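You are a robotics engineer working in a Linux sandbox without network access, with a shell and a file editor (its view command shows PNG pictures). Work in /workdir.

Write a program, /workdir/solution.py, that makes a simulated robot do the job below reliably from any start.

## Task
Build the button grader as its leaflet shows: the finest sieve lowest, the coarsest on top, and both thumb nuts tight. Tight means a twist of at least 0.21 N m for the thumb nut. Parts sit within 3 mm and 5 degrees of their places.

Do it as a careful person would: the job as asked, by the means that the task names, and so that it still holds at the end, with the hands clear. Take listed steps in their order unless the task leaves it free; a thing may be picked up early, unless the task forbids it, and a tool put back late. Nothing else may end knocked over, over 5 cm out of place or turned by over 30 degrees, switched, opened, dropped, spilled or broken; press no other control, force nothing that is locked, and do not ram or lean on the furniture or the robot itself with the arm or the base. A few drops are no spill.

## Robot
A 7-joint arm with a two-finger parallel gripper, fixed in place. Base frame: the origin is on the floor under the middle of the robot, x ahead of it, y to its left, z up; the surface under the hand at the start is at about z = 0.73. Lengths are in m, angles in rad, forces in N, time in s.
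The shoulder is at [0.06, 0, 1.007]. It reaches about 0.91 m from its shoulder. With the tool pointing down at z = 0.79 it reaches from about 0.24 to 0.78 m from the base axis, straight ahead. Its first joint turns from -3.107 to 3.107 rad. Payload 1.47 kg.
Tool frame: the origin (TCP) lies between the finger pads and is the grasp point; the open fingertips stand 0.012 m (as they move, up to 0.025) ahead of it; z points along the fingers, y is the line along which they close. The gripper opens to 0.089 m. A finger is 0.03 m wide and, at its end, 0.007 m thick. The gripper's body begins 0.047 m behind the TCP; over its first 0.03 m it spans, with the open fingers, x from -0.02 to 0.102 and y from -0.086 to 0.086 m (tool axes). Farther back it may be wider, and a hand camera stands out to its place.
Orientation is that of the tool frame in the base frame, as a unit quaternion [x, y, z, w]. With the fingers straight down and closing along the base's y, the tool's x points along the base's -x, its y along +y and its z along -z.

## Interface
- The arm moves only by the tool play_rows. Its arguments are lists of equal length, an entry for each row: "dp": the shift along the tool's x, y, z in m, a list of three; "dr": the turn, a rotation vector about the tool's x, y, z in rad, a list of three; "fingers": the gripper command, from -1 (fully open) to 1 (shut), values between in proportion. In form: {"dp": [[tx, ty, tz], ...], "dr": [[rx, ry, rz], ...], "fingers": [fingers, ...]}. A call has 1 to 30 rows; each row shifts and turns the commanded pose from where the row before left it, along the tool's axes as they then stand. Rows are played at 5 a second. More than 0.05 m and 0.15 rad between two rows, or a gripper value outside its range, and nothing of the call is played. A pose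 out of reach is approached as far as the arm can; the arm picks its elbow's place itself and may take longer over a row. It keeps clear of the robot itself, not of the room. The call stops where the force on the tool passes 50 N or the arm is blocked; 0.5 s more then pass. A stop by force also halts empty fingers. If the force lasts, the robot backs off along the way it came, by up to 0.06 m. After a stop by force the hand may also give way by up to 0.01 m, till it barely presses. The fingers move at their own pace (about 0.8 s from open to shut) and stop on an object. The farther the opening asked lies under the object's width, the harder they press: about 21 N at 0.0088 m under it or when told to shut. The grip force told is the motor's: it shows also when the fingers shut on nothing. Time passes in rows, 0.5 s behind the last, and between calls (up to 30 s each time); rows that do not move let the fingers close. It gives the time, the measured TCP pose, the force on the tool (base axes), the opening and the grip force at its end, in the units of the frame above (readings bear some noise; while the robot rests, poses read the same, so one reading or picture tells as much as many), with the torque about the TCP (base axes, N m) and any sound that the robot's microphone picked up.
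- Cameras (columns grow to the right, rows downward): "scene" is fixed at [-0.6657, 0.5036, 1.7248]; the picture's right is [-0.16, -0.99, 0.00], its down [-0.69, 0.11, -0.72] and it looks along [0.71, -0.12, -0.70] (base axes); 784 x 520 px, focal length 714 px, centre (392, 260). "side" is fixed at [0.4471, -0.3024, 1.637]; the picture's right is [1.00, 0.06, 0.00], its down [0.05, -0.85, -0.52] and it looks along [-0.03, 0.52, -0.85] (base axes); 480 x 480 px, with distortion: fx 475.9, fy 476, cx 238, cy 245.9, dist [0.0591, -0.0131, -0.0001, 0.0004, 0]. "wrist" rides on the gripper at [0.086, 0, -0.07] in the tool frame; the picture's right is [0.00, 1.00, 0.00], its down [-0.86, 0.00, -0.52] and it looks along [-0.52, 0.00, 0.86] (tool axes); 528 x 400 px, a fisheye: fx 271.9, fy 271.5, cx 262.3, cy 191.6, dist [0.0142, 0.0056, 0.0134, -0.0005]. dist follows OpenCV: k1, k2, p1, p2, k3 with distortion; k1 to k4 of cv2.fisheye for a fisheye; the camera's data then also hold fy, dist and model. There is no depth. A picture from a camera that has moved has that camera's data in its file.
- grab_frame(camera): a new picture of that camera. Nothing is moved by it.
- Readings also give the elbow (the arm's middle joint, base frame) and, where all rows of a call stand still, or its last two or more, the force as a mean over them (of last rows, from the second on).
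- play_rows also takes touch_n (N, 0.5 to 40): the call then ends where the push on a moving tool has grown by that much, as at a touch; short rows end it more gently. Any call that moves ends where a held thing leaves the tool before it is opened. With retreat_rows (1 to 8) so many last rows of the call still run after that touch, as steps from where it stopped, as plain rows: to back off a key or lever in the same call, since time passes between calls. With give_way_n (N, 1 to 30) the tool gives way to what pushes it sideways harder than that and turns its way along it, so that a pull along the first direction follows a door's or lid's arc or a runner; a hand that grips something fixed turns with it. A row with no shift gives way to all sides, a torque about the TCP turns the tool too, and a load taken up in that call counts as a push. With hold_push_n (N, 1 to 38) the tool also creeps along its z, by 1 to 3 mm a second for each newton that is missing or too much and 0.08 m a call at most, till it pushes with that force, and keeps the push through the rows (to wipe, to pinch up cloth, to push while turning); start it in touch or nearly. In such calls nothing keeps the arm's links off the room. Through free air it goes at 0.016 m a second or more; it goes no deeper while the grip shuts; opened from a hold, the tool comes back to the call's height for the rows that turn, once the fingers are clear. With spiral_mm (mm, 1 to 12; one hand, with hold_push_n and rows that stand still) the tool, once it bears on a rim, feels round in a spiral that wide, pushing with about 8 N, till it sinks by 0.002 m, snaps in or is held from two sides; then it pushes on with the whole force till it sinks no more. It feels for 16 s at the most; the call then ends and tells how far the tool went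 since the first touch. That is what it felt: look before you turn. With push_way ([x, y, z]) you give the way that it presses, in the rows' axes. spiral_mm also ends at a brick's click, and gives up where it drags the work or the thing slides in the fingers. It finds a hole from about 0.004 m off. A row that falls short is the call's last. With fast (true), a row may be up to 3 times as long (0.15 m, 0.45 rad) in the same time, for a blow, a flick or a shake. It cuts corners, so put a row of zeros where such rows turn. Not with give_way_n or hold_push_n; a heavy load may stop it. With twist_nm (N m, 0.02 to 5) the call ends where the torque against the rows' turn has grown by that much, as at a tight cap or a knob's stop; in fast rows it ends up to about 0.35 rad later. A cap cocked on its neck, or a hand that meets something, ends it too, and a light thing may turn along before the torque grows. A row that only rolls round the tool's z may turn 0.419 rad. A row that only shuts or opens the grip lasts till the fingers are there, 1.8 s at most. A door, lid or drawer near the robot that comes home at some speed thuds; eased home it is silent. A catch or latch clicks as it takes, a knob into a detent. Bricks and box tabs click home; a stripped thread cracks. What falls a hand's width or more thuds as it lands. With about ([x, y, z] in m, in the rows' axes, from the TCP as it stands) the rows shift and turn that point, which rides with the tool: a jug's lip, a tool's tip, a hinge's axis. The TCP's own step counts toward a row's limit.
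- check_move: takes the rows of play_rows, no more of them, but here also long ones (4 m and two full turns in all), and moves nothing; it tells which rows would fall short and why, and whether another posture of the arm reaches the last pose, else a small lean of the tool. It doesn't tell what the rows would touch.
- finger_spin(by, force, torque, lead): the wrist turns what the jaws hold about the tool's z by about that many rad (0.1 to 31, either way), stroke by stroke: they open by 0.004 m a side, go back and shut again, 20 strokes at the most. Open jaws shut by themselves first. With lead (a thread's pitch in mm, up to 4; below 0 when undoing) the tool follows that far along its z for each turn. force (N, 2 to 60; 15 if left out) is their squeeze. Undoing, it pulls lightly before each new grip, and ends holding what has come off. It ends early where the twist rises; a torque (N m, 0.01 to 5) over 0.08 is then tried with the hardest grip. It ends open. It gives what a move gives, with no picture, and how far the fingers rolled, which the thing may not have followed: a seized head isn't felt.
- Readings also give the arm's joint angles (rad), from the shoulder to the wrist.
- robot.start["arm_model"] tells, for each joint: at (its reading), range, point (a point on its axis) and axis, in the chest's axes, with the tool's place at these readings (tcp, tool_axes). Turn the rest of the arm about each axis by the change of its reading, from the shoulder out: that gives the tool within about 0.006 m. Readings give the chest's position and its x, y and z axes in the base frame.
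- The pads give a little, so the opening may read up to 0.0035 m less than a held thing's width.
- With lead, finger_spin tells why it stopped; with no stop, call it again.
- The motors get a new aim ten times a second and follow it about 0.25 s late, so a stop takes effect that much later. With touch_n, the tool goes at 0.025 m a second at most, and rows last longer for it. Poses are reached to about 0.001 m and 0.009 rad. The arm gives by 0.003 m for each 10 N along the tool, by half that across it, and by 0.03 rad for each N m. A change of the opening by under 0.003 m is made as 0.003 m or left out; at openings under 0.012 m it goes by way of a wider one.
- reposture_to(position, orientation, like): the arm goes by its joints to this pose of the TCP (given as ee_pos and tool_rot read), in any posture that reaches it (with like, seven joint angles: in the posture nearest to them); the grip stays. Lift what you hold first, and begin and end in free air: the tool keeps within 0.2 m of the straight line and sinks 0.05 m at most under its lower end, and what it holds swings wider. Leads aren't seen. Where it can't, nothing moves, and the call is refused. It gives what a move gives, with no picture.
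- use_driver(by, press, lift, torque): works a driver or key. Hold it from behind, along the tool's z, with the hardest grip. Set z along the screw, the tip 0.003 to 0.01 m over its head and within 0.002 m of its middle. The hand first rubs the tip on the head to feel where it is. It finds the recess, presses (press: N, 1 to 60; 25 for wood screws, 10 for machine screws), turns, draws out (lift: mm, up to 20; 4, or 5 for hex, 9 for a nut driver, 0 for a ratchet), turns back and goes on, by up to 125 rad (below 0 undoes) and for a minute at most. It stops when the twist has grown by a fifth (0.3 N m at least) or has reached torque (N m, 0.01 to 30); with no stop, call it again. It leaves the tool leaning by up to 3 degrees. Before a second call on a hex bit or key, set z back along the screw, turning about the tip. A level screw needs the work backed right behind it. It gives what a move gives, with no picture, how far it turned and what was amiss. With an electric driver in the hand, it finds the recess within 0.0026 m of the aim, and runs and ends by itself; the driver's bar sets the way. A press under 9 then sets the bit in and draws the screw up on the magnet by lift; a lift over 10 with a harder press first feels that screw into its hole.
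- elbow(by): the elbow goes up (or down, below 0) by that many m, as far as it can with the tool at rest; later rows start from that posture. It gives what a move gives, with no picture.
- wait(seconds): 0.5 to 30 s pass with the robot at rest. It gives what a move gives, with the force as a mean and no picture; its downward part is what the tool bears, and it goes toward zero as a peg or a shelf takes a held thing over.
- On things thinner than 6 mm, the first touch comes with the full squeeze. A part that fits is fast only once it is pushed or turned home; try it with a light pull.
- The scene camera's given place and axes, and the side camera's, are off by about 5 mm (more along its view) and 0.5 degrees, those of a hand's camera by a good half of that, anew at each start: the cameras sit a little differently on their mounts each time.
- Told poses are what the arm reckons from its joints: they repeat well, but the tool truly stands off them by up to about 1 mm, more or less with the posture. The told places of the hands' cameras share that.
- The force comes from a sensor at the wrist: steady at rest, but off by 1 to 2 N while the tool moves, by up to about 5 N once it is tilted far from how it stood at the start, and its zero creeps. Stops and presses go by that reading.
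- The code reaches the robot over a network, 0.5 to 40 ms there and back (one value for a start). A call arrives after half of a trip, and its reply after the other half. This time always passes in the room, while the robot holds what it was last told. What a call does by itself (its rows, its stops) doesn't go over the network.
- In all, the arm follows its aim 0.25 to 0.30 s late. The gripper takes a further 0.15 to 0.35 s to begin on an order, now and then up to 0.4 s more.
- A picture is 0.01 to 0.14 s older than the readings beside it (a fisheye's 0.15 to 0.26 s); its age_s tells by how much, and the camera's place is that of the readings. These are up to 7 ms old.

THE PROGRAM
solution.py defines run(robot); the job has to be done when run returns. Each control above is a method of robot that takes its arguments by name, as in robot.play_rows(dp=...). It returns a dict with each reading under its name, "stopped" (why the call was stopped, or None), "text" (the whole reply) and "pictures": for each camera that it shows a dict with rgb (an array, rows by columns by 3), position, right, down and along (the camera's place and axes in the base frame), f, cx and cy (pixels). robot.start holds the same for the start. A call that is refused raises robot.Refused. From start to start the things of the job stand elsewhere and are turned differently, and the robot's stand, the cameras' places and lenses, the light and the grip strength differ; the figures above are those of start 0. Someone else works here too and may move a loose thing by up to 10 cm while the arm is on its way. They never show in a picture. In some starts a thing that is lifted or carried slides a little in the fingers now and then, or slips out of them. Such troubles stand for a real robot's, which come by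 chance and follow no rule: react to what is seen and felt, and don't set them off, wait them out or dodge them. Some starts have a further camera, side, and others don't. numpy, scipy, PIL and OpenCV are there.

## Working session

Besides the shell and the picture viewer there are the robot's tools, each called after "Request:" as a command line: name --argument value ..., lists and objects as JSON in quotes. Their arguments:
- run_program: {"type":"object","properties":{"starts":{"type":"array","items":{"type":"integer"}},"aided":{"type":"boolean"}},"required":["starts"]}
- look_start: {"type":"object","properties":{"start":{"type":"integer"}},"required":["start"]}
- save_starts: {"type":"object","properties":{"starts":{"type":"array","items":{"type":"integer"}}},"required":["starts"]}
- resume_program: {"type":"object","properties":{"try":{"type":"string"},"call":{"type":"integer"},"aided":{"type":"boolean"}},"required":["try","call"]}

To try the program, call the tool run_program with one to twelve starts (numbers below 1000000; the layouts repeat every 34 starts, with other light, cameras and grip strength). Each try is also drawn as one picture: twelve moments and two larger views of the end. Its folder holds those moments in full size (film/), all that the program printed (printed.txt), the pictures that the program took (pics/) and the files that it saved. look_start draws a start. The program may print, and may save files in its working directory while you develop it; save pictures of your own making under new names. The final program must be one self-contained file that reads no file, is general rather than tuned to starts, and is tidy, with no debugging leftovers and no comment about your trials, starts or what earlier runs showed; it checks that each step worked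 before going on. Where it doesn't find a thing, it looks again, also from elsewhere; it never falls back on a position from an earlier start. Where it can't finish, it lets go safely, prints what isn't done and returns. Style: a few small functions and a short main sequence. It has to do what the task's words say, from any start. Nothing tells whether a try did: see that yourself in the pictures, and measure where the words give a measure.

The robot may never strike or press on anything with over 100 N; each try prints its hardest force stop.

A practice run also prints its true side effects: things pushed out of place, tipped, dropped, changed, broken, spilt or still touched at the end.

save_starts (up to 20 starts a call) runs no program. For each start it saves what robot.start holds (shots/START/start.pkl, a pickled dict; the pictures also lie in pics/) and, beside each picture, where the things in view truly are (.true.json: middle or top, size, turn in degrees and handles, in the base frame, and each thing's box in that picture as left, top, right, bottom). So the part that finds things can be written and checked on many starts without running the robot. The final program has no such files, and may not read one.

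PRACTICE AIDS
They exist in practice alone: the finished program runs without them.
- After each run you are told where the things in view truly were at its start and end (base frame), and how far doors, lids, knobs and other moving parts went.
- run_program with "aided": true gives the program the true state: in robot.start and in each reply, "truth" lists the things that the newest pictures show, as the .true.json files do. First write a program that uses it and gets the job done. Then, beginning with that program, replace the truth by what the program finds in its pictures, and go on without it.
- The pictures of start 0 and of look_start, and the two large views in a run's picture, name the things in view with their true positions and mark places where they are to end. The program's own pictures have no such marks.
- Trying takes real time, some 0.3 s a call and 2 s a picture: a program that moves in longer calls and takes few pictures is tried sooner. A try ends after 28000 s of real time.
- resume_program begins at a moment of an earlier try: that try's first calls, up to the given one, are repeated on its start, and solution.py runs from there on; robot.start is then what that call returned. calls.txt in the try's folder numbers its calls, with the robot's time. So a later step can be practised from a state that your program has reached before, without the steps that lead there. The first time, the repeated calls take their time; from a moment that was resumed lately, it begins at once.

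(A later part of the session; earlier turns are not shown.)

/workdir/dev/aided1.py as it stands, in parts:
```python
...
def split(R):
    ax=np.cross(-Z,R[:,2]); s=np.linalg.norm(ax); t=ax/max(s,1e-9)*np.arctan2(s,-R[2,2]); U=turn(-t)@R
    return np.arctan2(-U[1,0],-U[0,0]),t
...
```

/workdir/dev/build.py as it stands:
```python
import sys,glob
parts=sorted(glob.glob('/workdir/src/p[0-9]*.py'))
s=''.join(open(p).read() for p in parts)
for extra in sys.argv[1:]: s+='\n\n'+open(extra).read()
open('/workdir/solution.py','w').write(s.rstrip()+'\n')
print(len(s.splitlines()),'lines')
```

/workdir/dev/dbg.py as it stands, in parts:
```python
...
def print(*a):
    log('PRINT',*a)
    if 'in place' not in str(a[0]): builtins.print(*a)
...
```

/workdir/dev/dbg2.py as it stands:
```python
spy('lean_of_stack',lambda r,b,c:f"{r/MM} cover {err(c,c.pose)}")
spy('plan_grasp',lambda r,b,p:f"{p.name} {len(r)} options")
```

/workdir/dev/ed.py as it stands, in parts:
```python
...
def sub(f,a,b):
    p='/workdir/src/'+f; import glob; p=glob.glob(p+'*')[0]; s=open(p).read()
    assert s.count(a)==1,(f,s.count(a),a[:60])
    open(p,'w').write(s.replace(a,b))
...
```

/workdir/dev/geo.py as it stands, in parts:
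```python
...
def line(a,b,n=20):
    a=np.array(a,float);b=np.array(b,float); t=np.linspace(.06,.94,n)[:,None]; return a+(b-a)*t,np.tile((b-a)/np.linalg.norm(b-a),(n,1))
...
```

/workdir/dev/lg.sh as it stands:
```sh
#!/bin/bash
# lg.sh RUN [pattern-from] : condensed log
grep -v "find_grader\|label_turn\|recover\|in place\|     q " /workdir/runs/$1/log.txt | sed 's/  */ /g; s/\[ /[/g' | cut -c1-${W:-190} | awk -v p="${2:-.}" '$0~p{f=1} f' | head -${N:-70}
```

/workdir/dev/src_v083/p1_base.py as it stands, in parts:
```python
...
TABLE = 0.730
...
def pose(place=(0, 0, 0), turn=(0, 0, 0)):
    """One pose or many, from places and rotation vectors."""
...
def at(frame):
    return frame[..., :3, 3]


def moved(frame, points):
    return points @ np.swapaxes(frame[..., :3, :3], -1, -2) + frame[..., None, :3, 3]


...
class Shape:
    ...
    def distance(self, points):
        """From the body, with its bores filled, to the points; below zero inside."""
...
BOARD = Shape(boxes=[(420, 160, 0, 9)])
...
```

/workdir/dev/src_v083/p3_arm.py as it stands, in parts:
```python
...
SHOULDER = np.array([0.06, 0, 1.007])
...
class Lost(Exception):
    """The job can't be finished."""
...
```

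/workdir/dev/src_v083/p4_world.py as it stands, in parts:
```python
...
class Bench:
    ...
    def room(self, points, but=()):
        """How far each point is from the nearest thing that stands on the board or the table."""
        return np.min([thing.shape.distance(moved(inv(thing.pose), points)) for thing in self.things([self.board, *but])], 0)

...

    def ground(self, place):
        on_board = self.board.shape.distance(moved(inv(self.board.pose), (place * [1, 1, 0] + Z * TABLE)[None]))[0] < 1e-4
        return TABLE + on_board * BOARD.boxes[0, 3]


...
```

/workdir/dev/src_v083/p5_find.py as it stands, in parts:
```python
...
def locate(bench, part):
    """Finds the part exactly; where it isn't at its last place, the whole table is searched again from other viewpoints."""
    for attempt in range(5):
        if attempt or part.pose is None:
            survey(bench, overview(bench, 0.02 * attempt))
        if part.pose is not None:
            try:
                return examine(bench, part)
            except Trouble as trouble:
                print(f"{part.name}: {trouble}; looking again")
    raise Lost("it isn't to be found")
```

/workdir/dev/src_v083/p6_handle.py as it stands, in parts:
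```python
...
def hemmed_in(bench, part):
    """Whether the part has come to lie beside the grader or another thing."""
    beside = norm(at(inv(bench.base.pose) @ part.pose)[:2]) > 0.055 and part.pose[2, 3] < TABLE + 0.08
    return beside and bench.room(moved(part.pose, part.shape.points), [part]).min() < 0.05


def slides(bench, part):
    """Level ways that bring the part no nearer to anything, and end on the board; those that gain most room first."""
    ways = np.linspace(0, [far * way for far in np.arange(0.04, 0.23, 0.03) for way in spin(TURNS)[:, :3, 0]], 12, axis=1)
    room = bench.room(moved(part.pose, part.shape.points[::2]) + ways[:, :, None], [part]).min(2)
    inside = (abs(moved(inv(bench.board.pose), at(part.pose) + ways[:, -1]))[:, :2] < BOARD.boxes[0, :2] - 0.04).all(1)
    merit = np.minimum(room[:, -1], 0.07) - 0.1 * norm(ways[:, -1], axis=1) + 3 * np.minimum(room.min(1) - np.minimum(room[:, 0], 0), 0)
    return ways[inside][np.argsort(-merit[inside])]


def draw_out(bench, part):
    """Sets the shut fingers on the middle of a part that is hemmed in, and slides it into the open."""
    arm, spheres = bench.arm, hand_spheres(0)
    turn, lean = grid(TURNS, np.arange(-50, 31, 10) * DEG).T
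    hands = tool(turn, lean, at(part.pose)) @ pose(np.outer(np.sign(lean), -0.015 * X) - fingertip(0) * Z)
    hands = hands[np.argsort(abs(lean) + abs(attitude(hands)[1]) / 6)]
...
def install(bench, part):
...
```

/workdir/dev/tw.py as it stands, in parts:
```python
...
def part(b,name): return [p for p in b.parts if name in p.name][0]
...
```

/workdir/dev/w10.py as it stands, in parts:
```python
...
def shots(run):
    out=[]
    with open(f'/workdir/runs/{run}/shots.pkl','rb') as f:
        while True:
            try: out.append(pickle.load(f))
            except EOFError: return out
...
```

View /workdir/dev/a.png

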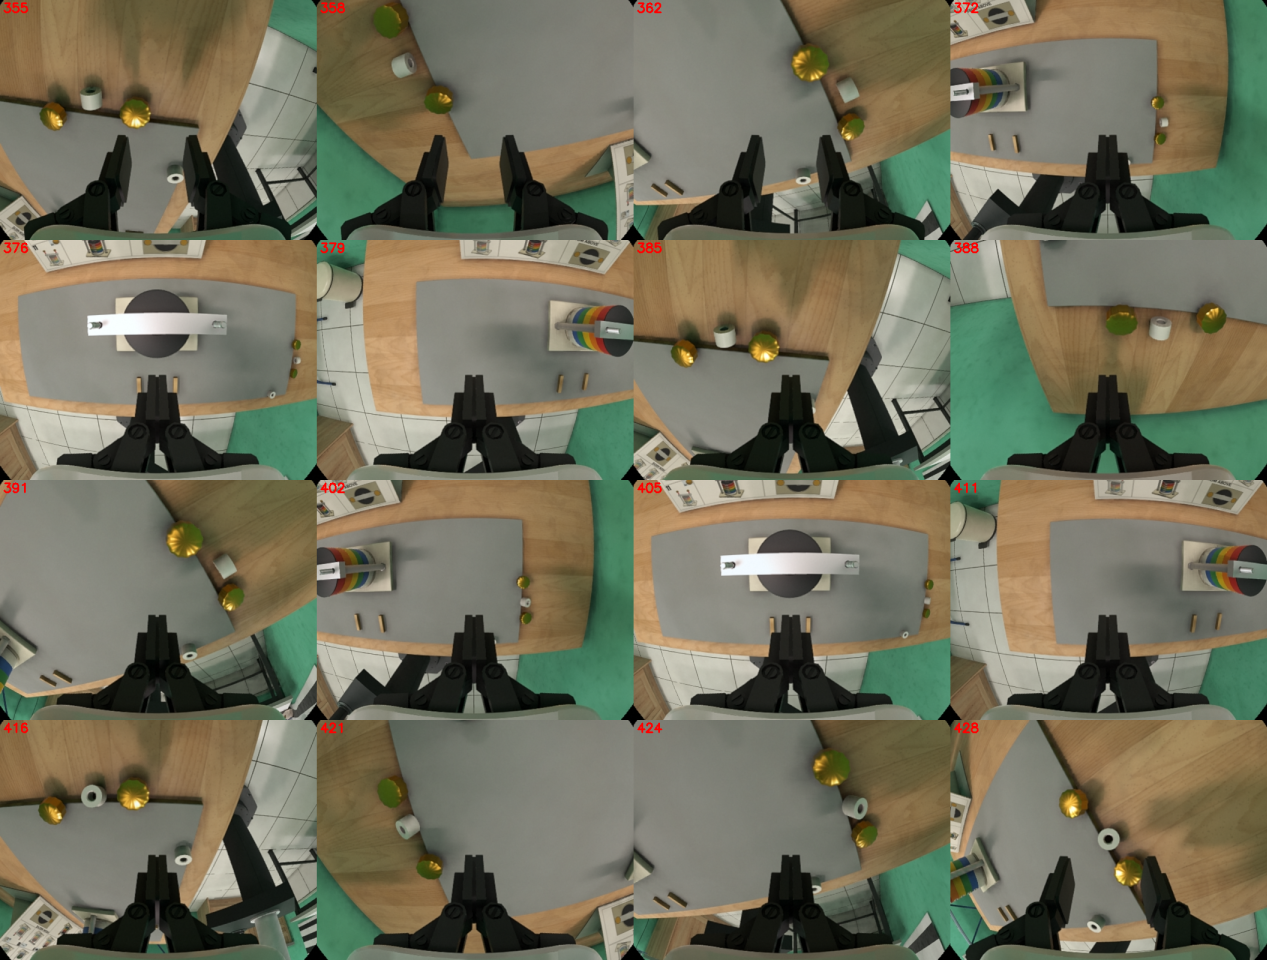

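```bash
cd /workdir; cat > solution.py <<'E'
def run(robot):
    print([line for line in robot.start["text"].splitlines() if line.startswith(("stop", "ee_pos", "tool_rot", "ft_force", "width"))], robot.start.get("stopped"))
E
```

```text
(no output)
```

Request:
resume_program --try "083_start17024" --call 327

```text
start 17024: the program ran to its end; ended at 555 s after 0 calls; force stops 1, the hardest at 50 N; side effects: grader collar1 is still touched; picture: runs/087_start17024/film.png
truly, at the start (base frame, m): catch pan middle [0.849, 0.159, 0.753], turned 76.0 degrees; blue sieve middle [0.315, 0.435, 0.753], turned -45.0 degrees; green sieve middle [0.679, 0.276, 0.753], turned -45.0 degrees; yellow sieve middle [0.322, 0.633, 0.753], turned -45.0 degrees; orange sieve middle [0.561, 0.174, 0.753], turned -61.0 degrees; red sieve middle [0.417, 0.537, 0.753], turned -45.0 degrees; sieve cover middle [0.195, 0.571, 0.753], turned -47.0 degrees; clamp bar middle [0.421, 0.279, 0.758], turned -45.0 degrees; spacer collar middle [0.635, 0.006, 0.747], turned 115.0 degrees; spacer collar middle [0.779, 0.013, 0.741], turned 49.0 degrees; thumb nut middle [0.739, -0.014, 0.741], turned 148.0 degrees; thumb nut middle [0.795, 0.062, 0.749], turned 141.0 degrees; grader board middle [0.495, 0.354, 0.74], turned -45.0 degrees
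truly, at the end (base frame, m): catch pan middle [0.531, 0.389, 0.769], turned 78.0 degrees; blue sieve middle [0.531, 0.389, 0.79], turned -45.0 degrees; green sieve middle [0.53, 0.389, 0.811], turned -45.0 degrees; yellow sieve middle [0.531, 0.389, 0.832], turned -45.0 degrees; orange sieve middle [0.531, 0.388, 0.853], turned -45.0 degrees; red sieve middle [0.53, 0.389, 0.874], turned -45.0 degrees; sieve cover middle [0.53, 0.389, 0.895], turned -77.0 degrees; clamp bar middle [0.531, 0.389, 0.917], turned -45.0 degrees; spacer collar middle [0.635, 0.006, 0.747], turned 115.0 degrees; spacer collar middle [0.778, 0.015, 0.741], turned 50.0 degrees; thumb nut middle [0.739, -0.013, 0.741], turned 148.0 degrees; thumb nut middle [0.795, 0.062, 0.749], turned 141.0 degrees; grader board middle [0.495, 0.354, 0.74], turned -45.0 degrees
['ee_pos: [0.7813, 0.0115, 0.778]', 'tool_rot: [0.864, -0.497, 0.075, 0.039]', 'ft_force: [-0.1, 0.3, 1.4]', 'width: 0.0', 'stops so far: 1, the hardest at 50 N', 'stopped in row 5: the force on the tool passed its limit at 50 N (the readings are from after the stop); the commanded pose is now the measured one'] stopped in row 5: the force on the tool passed its limit at 50 N (the readings are from after the stop); the commanded pose is now the measured one
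```

```bash
cd /workdir/dev; python build.py
```

```text
1347 lines
```

```bash
cd /workdir/dev; cat ed.py; grep -n "ground(" ../src/*.py; python - <<'E'
from ed import *
sub('p4','''    def ground(self, place):
        on_board = self.board.shape.distance(moved(inv(self.board.pose), (place * [1, 1, 0] + Z * TABLE)[None]))[0] < 1e-4
        return TABLE + on_board * BOARD.boxes[0, 3]
''','''    def off_board(self, places):
        """How far beyond the board's edge each place is; below zero on the board."""
        return (abs(at(inv(self.board.pose) @ pose(places)))[..., :2] - BOARD.boxes[0, :2]).max(-1)

    def ground(self, place):
        return TABLE + (self.off_board(place) < 0) * BOARD.boxes[0, 3]
''')
sub('p6','''    """Whether the part has come to lie beside the grader or another thing."""
    beside = norm(at(inv(bench.base.pose) @ part.pose)[:2]) > 0.055 and part.pose[2, 3] < TABLE + 0.08
    return beside and bench.room(moved(part.pose, part.shape.points), [part]).min() < 0.05
''','''    """Whether the part has come to lie beside the grader, the board's edge or another thing."""
    beside = norm(at(inv(bench.base.pose) @ part.pose)[:2]) > 0.055 and part.pose[2, 3] < TABLE + 0.08
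    return beside and (bench.room(moved(part.pose, part.shape.points), [part]).min() < 0.05 or 0 < bench.off_board(at(part.pose)) < 0.03)
''')
sub('p6','''    """Level ways that bring the part no nearer to anything, and end on the board; those that gain most room first."""
''','''    """Level ways that bring the part no nearer to anything and don't cross the board's edge; those that gain most room first."""
''')
sub('p6','''    inside = (abs(moved(inv(bench.board.pose), at(part.pose) + ways[:, -1]))[:, :2] < BOARD.boxes[0, :2] - 0.04).all(1)
    merit = np.minimum(room[:, -1], 0.07) - 0.1 * norm(ways[:, -1], axis=1) + 3 * np.minimum(room.min(1) - np.minimum(room[:, 0], 0), 0)
    return ways[inside][np.argsort(-merit[inside])]
''','''    merit = np.minimum(room[:, -1], 0.07) - 0.1 * norm(ways[:, -1], axis=1) + 3 * np.minimum(room.min(1) - np.minimum(room[:, 0], 0), 0)
    off, ends = bench.off_board(at(part.pose) + ways), at(part.pose) + ways[:, -1]
    if off[0, 0] < 0:
        good = off[:, -1] < -0.04
    else:
        on_table = (off[:, -1] < 0.11) & (moved(inv(bench.board.pose), ends)[:, 1] > -0.125)
        good = on_table & (off.argmin(1) == 0) & (off[:, -1] > 0.03) & (norm(ends - SHOULDER, axis=1) < 0.87)
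    return ways[good][np.argsort(-merit[good])]
''')
E
python - <<'E'
exec(open('/workdir/dev/w10.py').read().split("if __name__")[0])
S=shots('084_start17024')
for k,s in enumerate(S):
    w=s.get('world')
    if w and sum(pl for *_,pl in w['things'])==8: print(k,s['tag'],[ (n,at(T).round(3).tolist()) for n,T,pl in w['things'][-4:] if T is not None])
E
N=45 ./lg.sh 084_start17024 "examine right collar"
```

```text
import sys
def sub(f,a,b):
    p='/workdir/src/'+f; import glob; p=glob.glob(p+'*')[0]; s=open(p).read()
    assert s.count(a)==1,(f,s.count(a),a[:60])
    open(p,'w').write(s.replace(a,b))
def func(f,name,new):
    import glob,re
    p=glob.glob('/workdir/src/'+f+'*')[0]; s=open(p).read()
    m=re.search(r'^def '+name+r'\(.*?(?=^\S|\Z)',s,re.S|re.M); assert m,name
    tail='\n\n' if new else ''
    open(p,'w').write(s[:m.start()]+(new.strip('\n')+'\n' if new else '')+tail+s[m.end():])
../src/p4_world.py:76:    def ground(self, place):
../src/p5_find.py:193:        found, standing = level(found), bench.ground(at(found)) - shape.points[:, 2].min()
64 look [('right collar', [0.779, 0.016, 0.75]), ('left collar', [0.632, 0.004, 0.75]), ('right thumb nut', [0.74, -0.009, 0.75]), ('left thumb nut', [0.796, 0.062, 0.75])]
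65 look [('right collar', [0.779, 0.016, 0.75]), ('left collar', [0.632, 0.004, 0.75]), ('right thumb nut', [0.74, -0.009, 0.75]), ('left thumb nut', [0.796, 0.062, 0.75])]
66 look [('right collar', [0.779, 0.016, 0.75]), ('left collar', [0.632, 0.004, 0.75]), ('right thumb nut', [0.74, -0.009, 0.75]), ('left thumb nut', [0.796, 0.062, 0.75])]
67 overview [('right collar', [0.714, 0.126, 0.742]), ('left collar', [0.632, 0.004, 0.75]), ('right thumb nut', [0.74, -0.009, 0.75]), ('left thumb nut', [0.796, 0.062, 0.75])]
68 overview [('right collar', [0.714, 0.126, 0.742]), ('left collar', [0.632, 0.004, 0.75]), ('right thumb nut', [0.74, -0.009, 0.75]), ('left thumb nut', [0.796, 0.062, 0.75])]
69 overview [('right collar', [0.714, 0.126, 0.742]), ('left collar', [0.632, 0.004, 0.75]), ('right thumb nut', [0.74, -0.009, 0.75]), ('left thumb nut', [0.796, 0.062, 0.75])]
70 look [('right collar', [0.77, 0.028, 0.75]), ('left collar', [0.636, 0.0, 0.75]), ('right thumb nut', [0.74, -0.009, 0.75]), ('left thumb nut', [0.796, 0.062, 0.75])]
71 look [('right collar', [0.77, 0.028, 0.75]), ('left collar', [0.636, 0.0, 0.75]), ('right thumb nut', [0.74, -0.009, 0.75]), ('left thumb nut', [0.796, 0.062, 0.75])]
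72 look [('right collar', [0.77, 0.028, 0.75]), ('left collar', [0.636, 0.0, 0.75]), ('right thumb nut', [0.74, -0.009, 0.75]), ('left thumb nut', [0.796, 0.062, 0.75])]
73 close_on [('right collar', [0.772, 0.025, 0.744]), ('left collar', [0.636, 0.0, 0.75]), ('right thumb nut', [0.74, -0.009, 0.75]), ('left thumb nut', [0.796, 0.062, 0.75])]
74 pick [('right collar', [0.772, 0.025, 0.744]), ('left collar', [0.636, 0.0, 0.75]), ('right thumb nut', [0.74, -0.009, 0.75]), ('left thumb nut', [0.796, 0.062, 0.75])]
75 look [('right collar', [0.643, 0.121, 0.748]), ('left collar', [0.636, 0.0, 0.75]), ('right thumb nut', [0.74, -0.009, 0.75]), ('left thumb nut', [0.796, 0.062, 0.75])]
76 look [('right collar', [0.643, 0.121, 0.748]), ('left collar', [0.636, 0.0, 0.75]), ('right thumb nut', [0.74, -0.009, 0.75]), ('left thumb nut', [0.796, 0.062, 0.75])]
77 look [('right collar', [0.643, 0.121, 0.748]), ('left collar', [0.636, 0.0, 0.75]), ('right thumb nut', [0.74, -0.009, 0.75]), ('left thumb nut', [0.796, 0.062, 0.75])]
78 close_on [('right collar', [0.644, 0.121, 0.747]), ('left collar', [0.636, 0.0, 0.75]), ('right thumb nut', [0.74, -0.009, 0.75]), ('left thumb nut', [0.796, 0.062, 0.75])]
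79 pick [('right collar', [0.644, 0.122, 0.747]), ('left collar', [0.636, 0.0, 0.75]), ('right thumb nut', [0.74, -0.009, 0.75]), ('left thumb nut', [0.796, 0.062, 0.75])]
80 put_on [('right collar', [0.644, 0.122, 0.747]), ('left collar', [0.636, 0.0, 0.75]), ('right thumb nut', [0.74, -0.009, 0.75]), ('left thumb nut', [0.796, 0.062, 0.75])]
81 confirm [('right collar', [0.582, 0.336, 0.933]), ('left collar', [0.636, 0.0, 0.75]), ('right thumb nut', [0.74, -0.009, 0.75]), ('left thumb nut', [0.796, 0.062, 0.75])]
[c288 p67 cpu76] examine right collar at [779.2 13.7 741.7] tilt 89.8 yaw -38.8 | err [0.2 0.7 0.7] ttilt 90 tyaw 49.0
[c288 p67 cpu77] plan_grasp right collar 0 options
[c292 p67 cpu77] play 3 stop: row 15: TOUCH pos [785.1 4.4 777.8] F [-0.3 0.1 1. ] Mz -0.010 w 0.0 t 499.6 
[c293 p67 cpu77] play 15 stop: None pos [720.2 116.1 765.7] F [1.7 -2.2 5.7] Mz 0.000 w 0.0 t 506.1 
[c301 p69 cpu77] repo stop: None pos [490.7 349.3 1034.8] F [-0.2 0.3 0.2] Mz -0.010 w 0.0 t 517.4 
[c302 p69 cpu77] repo stop: None pos [490.7 349.4 1034.8] F [-0.3 0.4 0.2] Mz -0.020 w 0.0 t 518.7 
[c303 p69 cpu77] repo stop: None pos [490.7 349.4 1034.8] F [-0.1 0.4 0.1] Mz -0.010 w 0.0 t 520.0 
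[c306 p70 cpu80] survey 
 right collar at [769.9 28.1 750. ] tilt 0.0 yaw 0.0 | err [-2.1 3.1 7. ] ttilt 36 tyaw 49.0
 left collar at [635.5 0. 750. ] tilt 0.0 yaw 0.0 | err [0.5 -6. 3. ] ttilt 0 tyaw 115.0
 right thumb nut at [739.8 -9. 750. ] tilt 0.0 yaw 0.0 | err [0.8 4. 9. ] ttilt 12 tyaw 148.0
 left thumb nut at [796.5 61.7 750. ] tilt 0.0 yaw 0.0 | err [1.5 -0.3 1. ] ttilt 0 tyaw 141.0
[c307 p70 cpu80] repo stop: None pos [292.2 547.1 1034.8] F [-0.4 0.2 0.5] Mz -0.020 w 0.0 t 527.2 
[c315 p72 cpu80] repo stop: None pos [742.9 97.8 824.6] F [-0.6 0.5 -0.4] Mz 0.000 w 0.0 t 542.6 
[c318 p73 cpu81] examine right collar at [771.6 25. 743.9] tilt 36.4 yaw -45.3 | err [-0.4 0. 0.9] ttilt 36 tyaw 49.0
[c318 p73 cpu82] plan_grasp right collar 62 options
[c325 p74 cpu82] play 5 stop: None pos [777.3 13.5 765.9] F [-0.2 0.4 0.4] Mz -0.010 w 28.7 t 559.4 
[c326 p74 cpu82] close_on right collar at [771.8 24.3 744.1] tilt 36.1 yaw -45.4 | err [-0.2 -0.7 1.1] ttilt 36 tyaw 49.0 part-in-hand [-8. -0. 23.9] lean 30.0 w 21.7 hand lean 25
[c328 p75 cpu82] measure_grip right collar at [772.2 24.5 783.8] tilt 37.9 yaw -44.5 | err [0.2 -0.5 1.8] ttilt 37 tyaw 49.0 part-in-hand [-8. -0.3 23.7] lean 31.5 w 21.7
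[c331 p75 cpu83] play 3 stop: row 8: TOUCH pos [640.9 115.6 772.8] F [-0.7 0.7 1.1] Mz -0.070 w 21.7 t 571.0 
[c334 p75 cpu83] set_down 
[c338 p76 cpu83] repo stop: None pos [614.9 85.2 825.7] F [-0.3 0.6 0.5] Mz -0.010 w 35.7 t 580.7 
[c344 p78 cpu84] examine right collar at [644. 121.5 747. ] tilt 0.0 yaw 150.0 | err [-0. 0.5 0. ] ttilt 0 tyaw 110.0
[c344 p78 cpu87] plan_grasp right collar 100 options
[c351 p79 cpu87] play 5 stop: None pos [643.1 121. 766.3] F [-0.5 0.5 0.2] Mz 0.000 w 41.6 t 603.2 
[c352 p79 cpu87] close_on right collar at [643.8 120.8 747.2] tilt 0.5 yaw 150.0 | err [-0.2 -0.2 0.2] ttilt 0 tyaw 110.0 part-in-hand [0.6 0. 19.1] lean 0.0 w 21.7 hand lean 0
[c354 p80 cpu87] measure_grip right collar at [644. 121.6 788.3] tilt 0.2 yaw 150.6 | err [-0. 0.6 1.3] ttilt 0 tyaw 110.0 part-in-hand [0.6 -0.4 18.4] lean 0.5 w 21.7
[c357 p81 cpu88] measure_grip right collar at [582.1 338.2 972.7] tilt 0.7 yaw 179.2 | err [-0.9 0.2 0.7] ttilt 0 tyaw 139.0 part-in-hand [0.3 -0.3 18.3] lean 1.0 w 21.7
[c360 p81 cpu88] play 3 stop: row 13: TOUCH pos [581.2 335.8 951.3] F [-0.4 1.1 1.1] Mz 0.000 w 21.7 t 618.7 
[c360 p81 cpu88] lower 
[c364 p82 cpu89] confirm right collar True off [0.2 -0.6 1. -0. -0. -135.2] at [582. 336.9 933. ] tilt 0.0 yaw 179.9 | err [0. 0.9 1. ] ttilt 0 tyaw 139.0
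[c371 p84 cpu89] repo stop: None pos [613.8 64.5 821. ] F [-0.4 0.6 0.2] Mz -0.010 w 35.7 t 633.7 
[c374 p85 cpu90] examine left collar at [635.2 6.3 747. ] tilt 0.0 yaw -29.9 | err [0.2 0.3 0. ] ttilt 0 tyaw 115.0
[c374 p85 cpu92] plan_grasp left collar 100 options
[c381 p86 cpu92] play 5 stop: None pos [634.3 5.6 766.2] F [-0.3 0.4 0.5] Mz -0.010 w 41.6 t 651.0 
[c382 p86 cpu92] close_on left collar at [634.5 5.8 747.3] tilt 0.3 yaw -29.7 | err [-0.5 -0.2 0.3] ttilt 0 tyaw 115.0 part-in-hand [0.2 -0. 19. ] lean 0.0 w 22.0 hand lean 0
[c384 p87 cpu92] measure_grip left collar at [634.1 5.8 787.6] tilt 1.2 yaw -30.7 | err [-0.9 0.8 0.6] ttilt 0 tyaw 115.0 part-in-hand [0.2 -0.1 18.6] lean 1.4 w 22.0
[c387 p88 cpu93] measure_grip left collar at [475.8 440.7 973.4] tilt 2.4 yaw 12.3 | err [-1.2 -0.3 0.4] ttilt 1 tyaw 161.0 part-in-hand [-0.1 -0.2 18.9] lean 2.3 w 22.0
[c390 p88 cpu93] play 3 stop: row 4: TOUCH pos [478.8 440.4 978.2] F [-0.3 0.2 0.5] Mz 0.000 w 22.0 t 665.7 
[c391 p88 cpu93] play stop: row 2: it sank and bears again, or is held from two sides pos [478.6 440.4 951.6] F [-0.3 0.1 0.6] Mz 0.000 w 22.0 t 670.3 
[c391 p88 cpu93] lower 
[c395 p89 cpu94] confirm left collar True off [0.1 0.6 0.7 0. 0. 59.9] at [478.2 441.9 932.7] tilt 0.0 yaw 15.0 | err [0.2 0.9 0.7] ttilt 0 tyaw 164.0
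[c404 p92 cpu98] examine right thumb nut at [739.2 -13.1 740.5] tilt 10.3 yaw -43.1 | err [0.2 -0.1 -0.5] ttilt 12 tyaw 148.0
[c404 p92 cpu98] plan_grasp right thumb nut 100 options
[c411 p93 cpu99] play 5 stop: None pos [745.8 -19.4 760.5] F [-0.5 0.8 0.1] Mz 0.000 w 50.0 t 702.2 
```

```bash
cd /workdir/dev; cat > body_slide.py <<'E'
def body(bench):
    for part in bench.parts[8:9]:
        install(bench, part)
        print(part.name, "done after", part.tries + 1)
E
python mkres.py body_slide.py 084_start17024:66; python build.py res_tmp.py dbg.py dbg2.py
```

```text
1442 lines
084_start17024 call 288
1446 lines
```

Request:
resume_program --try "083_start17024" --call 322 --aided true

```text
start 17024: the program ran to its end; ended at 647 s after 58 calls; force stops 0; side effects: none; picture: runs/088_start17024/film.png
truly, at the start (base frame, m): catch pan middle [0.849, 0.159, 0.753], turned 76.0 degrees; blue sieve middle [0.315, 0.435, 0.753], turned -45.0 degrees; green sieve middle [0.679, 0.276, 0.753], turned -45.0 degrees; yellow sieve middle [0.322, 0.633, 0.753], turned -45.0 degrees; orange sieve middle [0.561, 0.174, 0.753], turned -61.0 degrees; red sieve middle [0.417, 0.537, 0.753], turned -45.0 degrees; sieve cover middle [0.195, 0.571, 0.753], turned -47.0 degrees; clamp bar middle [0.421, 0.279, 0.758], turned -45.0 degrees; spacer collar middle [0.635, 0.006, 0.747], turned 115.0 degrees; spacer collar middle [0.779, 0.013, 0.741], turned 49.0 degrees; thumb nut middle [0.739, -0.014, 0.741], turned 148.0 degrees; thumb nut middle [0.795, 0.062, 0.749], turned 141.0 degrees; grader board middle [0.495, 0.354, 0.74], turned -45.0 degrees
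truly, at the end (base frame, m): catch pan middle [0.531, 0.389, 0.769], turned 78.0 degrees; blue sieve middle [0.531, 0.389, 0.79], turned -45.0 degrees; green sieve middle [0.53, 0.389, 0.811], turned -45.0 degrees; yellow sieve middle [0.531, 0.389, 0.832], turned -45.0 degrees; orange sieve middle [0.531, 0.388, 0.853], turned -45.0 degrees; red sieve middle [0.53, 0.389, 0.874], turned -45.0 degrees; sieve cover middle [0.53, 0.389, 0.895], turned -77.0 degrees; clamp bar middle [0.531, 0.389, 0.917], turned -45.0 degrees; spacer collar middle [0.635, 0.006, 0.747], turned 115.0 degrees; spacer collar middle [0.583, 0.336, 0.932], turned 90.0 degrees; thumb nut middle [0.739, -0.013, 0.741], turned 148.0 degrees; thumb nut middle [0.795, 0.062, 0.749], turned 141.0 degrees; grader base middle [0.53, 0.389, 0.846], turned -45.0 degrees; grader board middle [0.495, 0.354, 0.74], turned -45.0 degrees; button grader leaflet middle [0.645, 0.645, 0.863], turned -44.0 degrees
right collar done after 2
placed 9 calls 58 pics 13 cpu 13 t 646.9
```

```bash
cd /workdir/dev; python build.py; N=60 ./lg.sh 088_start17024
```

```text
1355 lines
[c9 p3 cpu2] examine right collar at [779.6 13.4 741.6] tilt 87.8 yaw -40.1 | err [0.6 0.4 0.6] ttilt 90 tyaw 49.0
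[c9 p3 cpu3] plan_grasp right collar 0 options
[c13 p3 cpu3] play 3 stop: row 16: TOUCH pos [785.5 13.8 779.5] F [-0.3 0.4 0.7] Mz -0.040 w 0.0 t 566.7 
[c14 p3 cpu3] play 15 stop: None pos [846. -20.9 757.8] F [-4. 1.3 6. ] Mz -0.040 w 0.0 t 573.2 
[c19 p4 cpu3] repo stop: None pos [701.6 135.8 1035. ] F [-0.5 0.8 0.4] Mz -0.050 w 0.0 t 580.4 
[c25 p6 cpu7] survey 
 right collar at [782.3 8.7 750. ] tilt 0.0 yaw 0.0 | err [-0.7 2.7 12. ] ttilt 180 tyaw 45.0
 left collar at [635.5 0. 750. ] tilt 0.0 yaw 0.0 | err [0.5 -6. 3. ] ttilt 0 tyaw 115.0
 right thumb nut at [739.8 -9. 750. ] tilt 0.0 yaw 0.0 | err [0.8 4. 9. ] ttilt 12 tyaw 148.0
 left thumb nut at [796.5 61.7 750. ] tilt 0.0 yaw 0.0 | err [1.5 -0.3 1. ] ttilt 0 tyaw 141.0
[c26 p6 cpu7] repo stop: None pos [290.5 547.1 1033. ] F [-0.4 0.5 0.3] Mz -0.030 w 0.0 t 590.7 
[c34 p8 cpu7] repo stop: None pos [744.4 -45.1 831.6] F [-0.3 0.8 0. ] Mz -0.020 w 0.0 t 608.0 
[c37 p9 cpu8] examine right collar at [782.3 6.6 738. ] tilt 0.0 yaw -90.2 | err [-0.7 0.6 0. ] ttilt 180 tyaw 45.0
[c37 p9 cpu10] plan_grasp right collar 100 options
[c44 p10 cpu11] play 5 stop: None pos [781. 6.4 760. ] F [-0.2 1. 0.2] Mz -0.020 w 42.0 t 625.4 
[c45 p10 cpu11] close_on right collar at [781.5 6.4 738.3] tilt 0.2 yaw -90.2 | err [-1.5 0.4 0.3] ttilt 180 tyaw 45.0 part-in-hand [-3.1 0. 21.6] lean 10.0 w 22.0 hand lean 10
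[c47 p11 cpu11] measure_grip right collar at [782.7 7. 779.2] tilt 1.6 yaw -89.7 | err [-0.3 1. 1.2] ttilt 180 tyaw 45.0 part-in-hand [-2.6 -0.7 21.2] lean 11.5 w 22.0
[c50 p12 cpu11] measure_grip right collar at [582.7 335.3 975.9] tilt 0.6 yaw -44.8 | err [-0.3 0.3 1.9] ttilt 179 tyaw 90.0 part-in-hand [-2. -0.6 20.5] lean 11.0 w 22.0
[c54 p12 cpu12] play 3 stop: row 14: TOUCH pos [581.3 335.5 954.2] F [-0.3 0.5 1. ] Mz -0.020 w 22.0 t 643.0 
[c54 p12 cpu12] lower 
[c58 p13 cpu13] confirm right collar True off [0.9 0.2 1.7 0. 0. 0.1] at [582.9 336.6 933.7] tilt 0.0 yaw -44.8 | err [-0.1 0.6 1.7] ttilt 180 tyaw 90.0
[c58 p13 cpu13] PRINT right collar done after 2
```

```bash
cd /workdir/dev; python - <<'E'
from ed import *
sub('p5','''raise Lost("it isn't to be found")''','''raise Lost("it isn't to be found within reach")''')
E
python build.py; python -m pyflakes ../solution.py 2>/dev/null; python -c "import ast;ast.parse(open('/workdir/solution.py').read())"
```

```text
1355 lines
```

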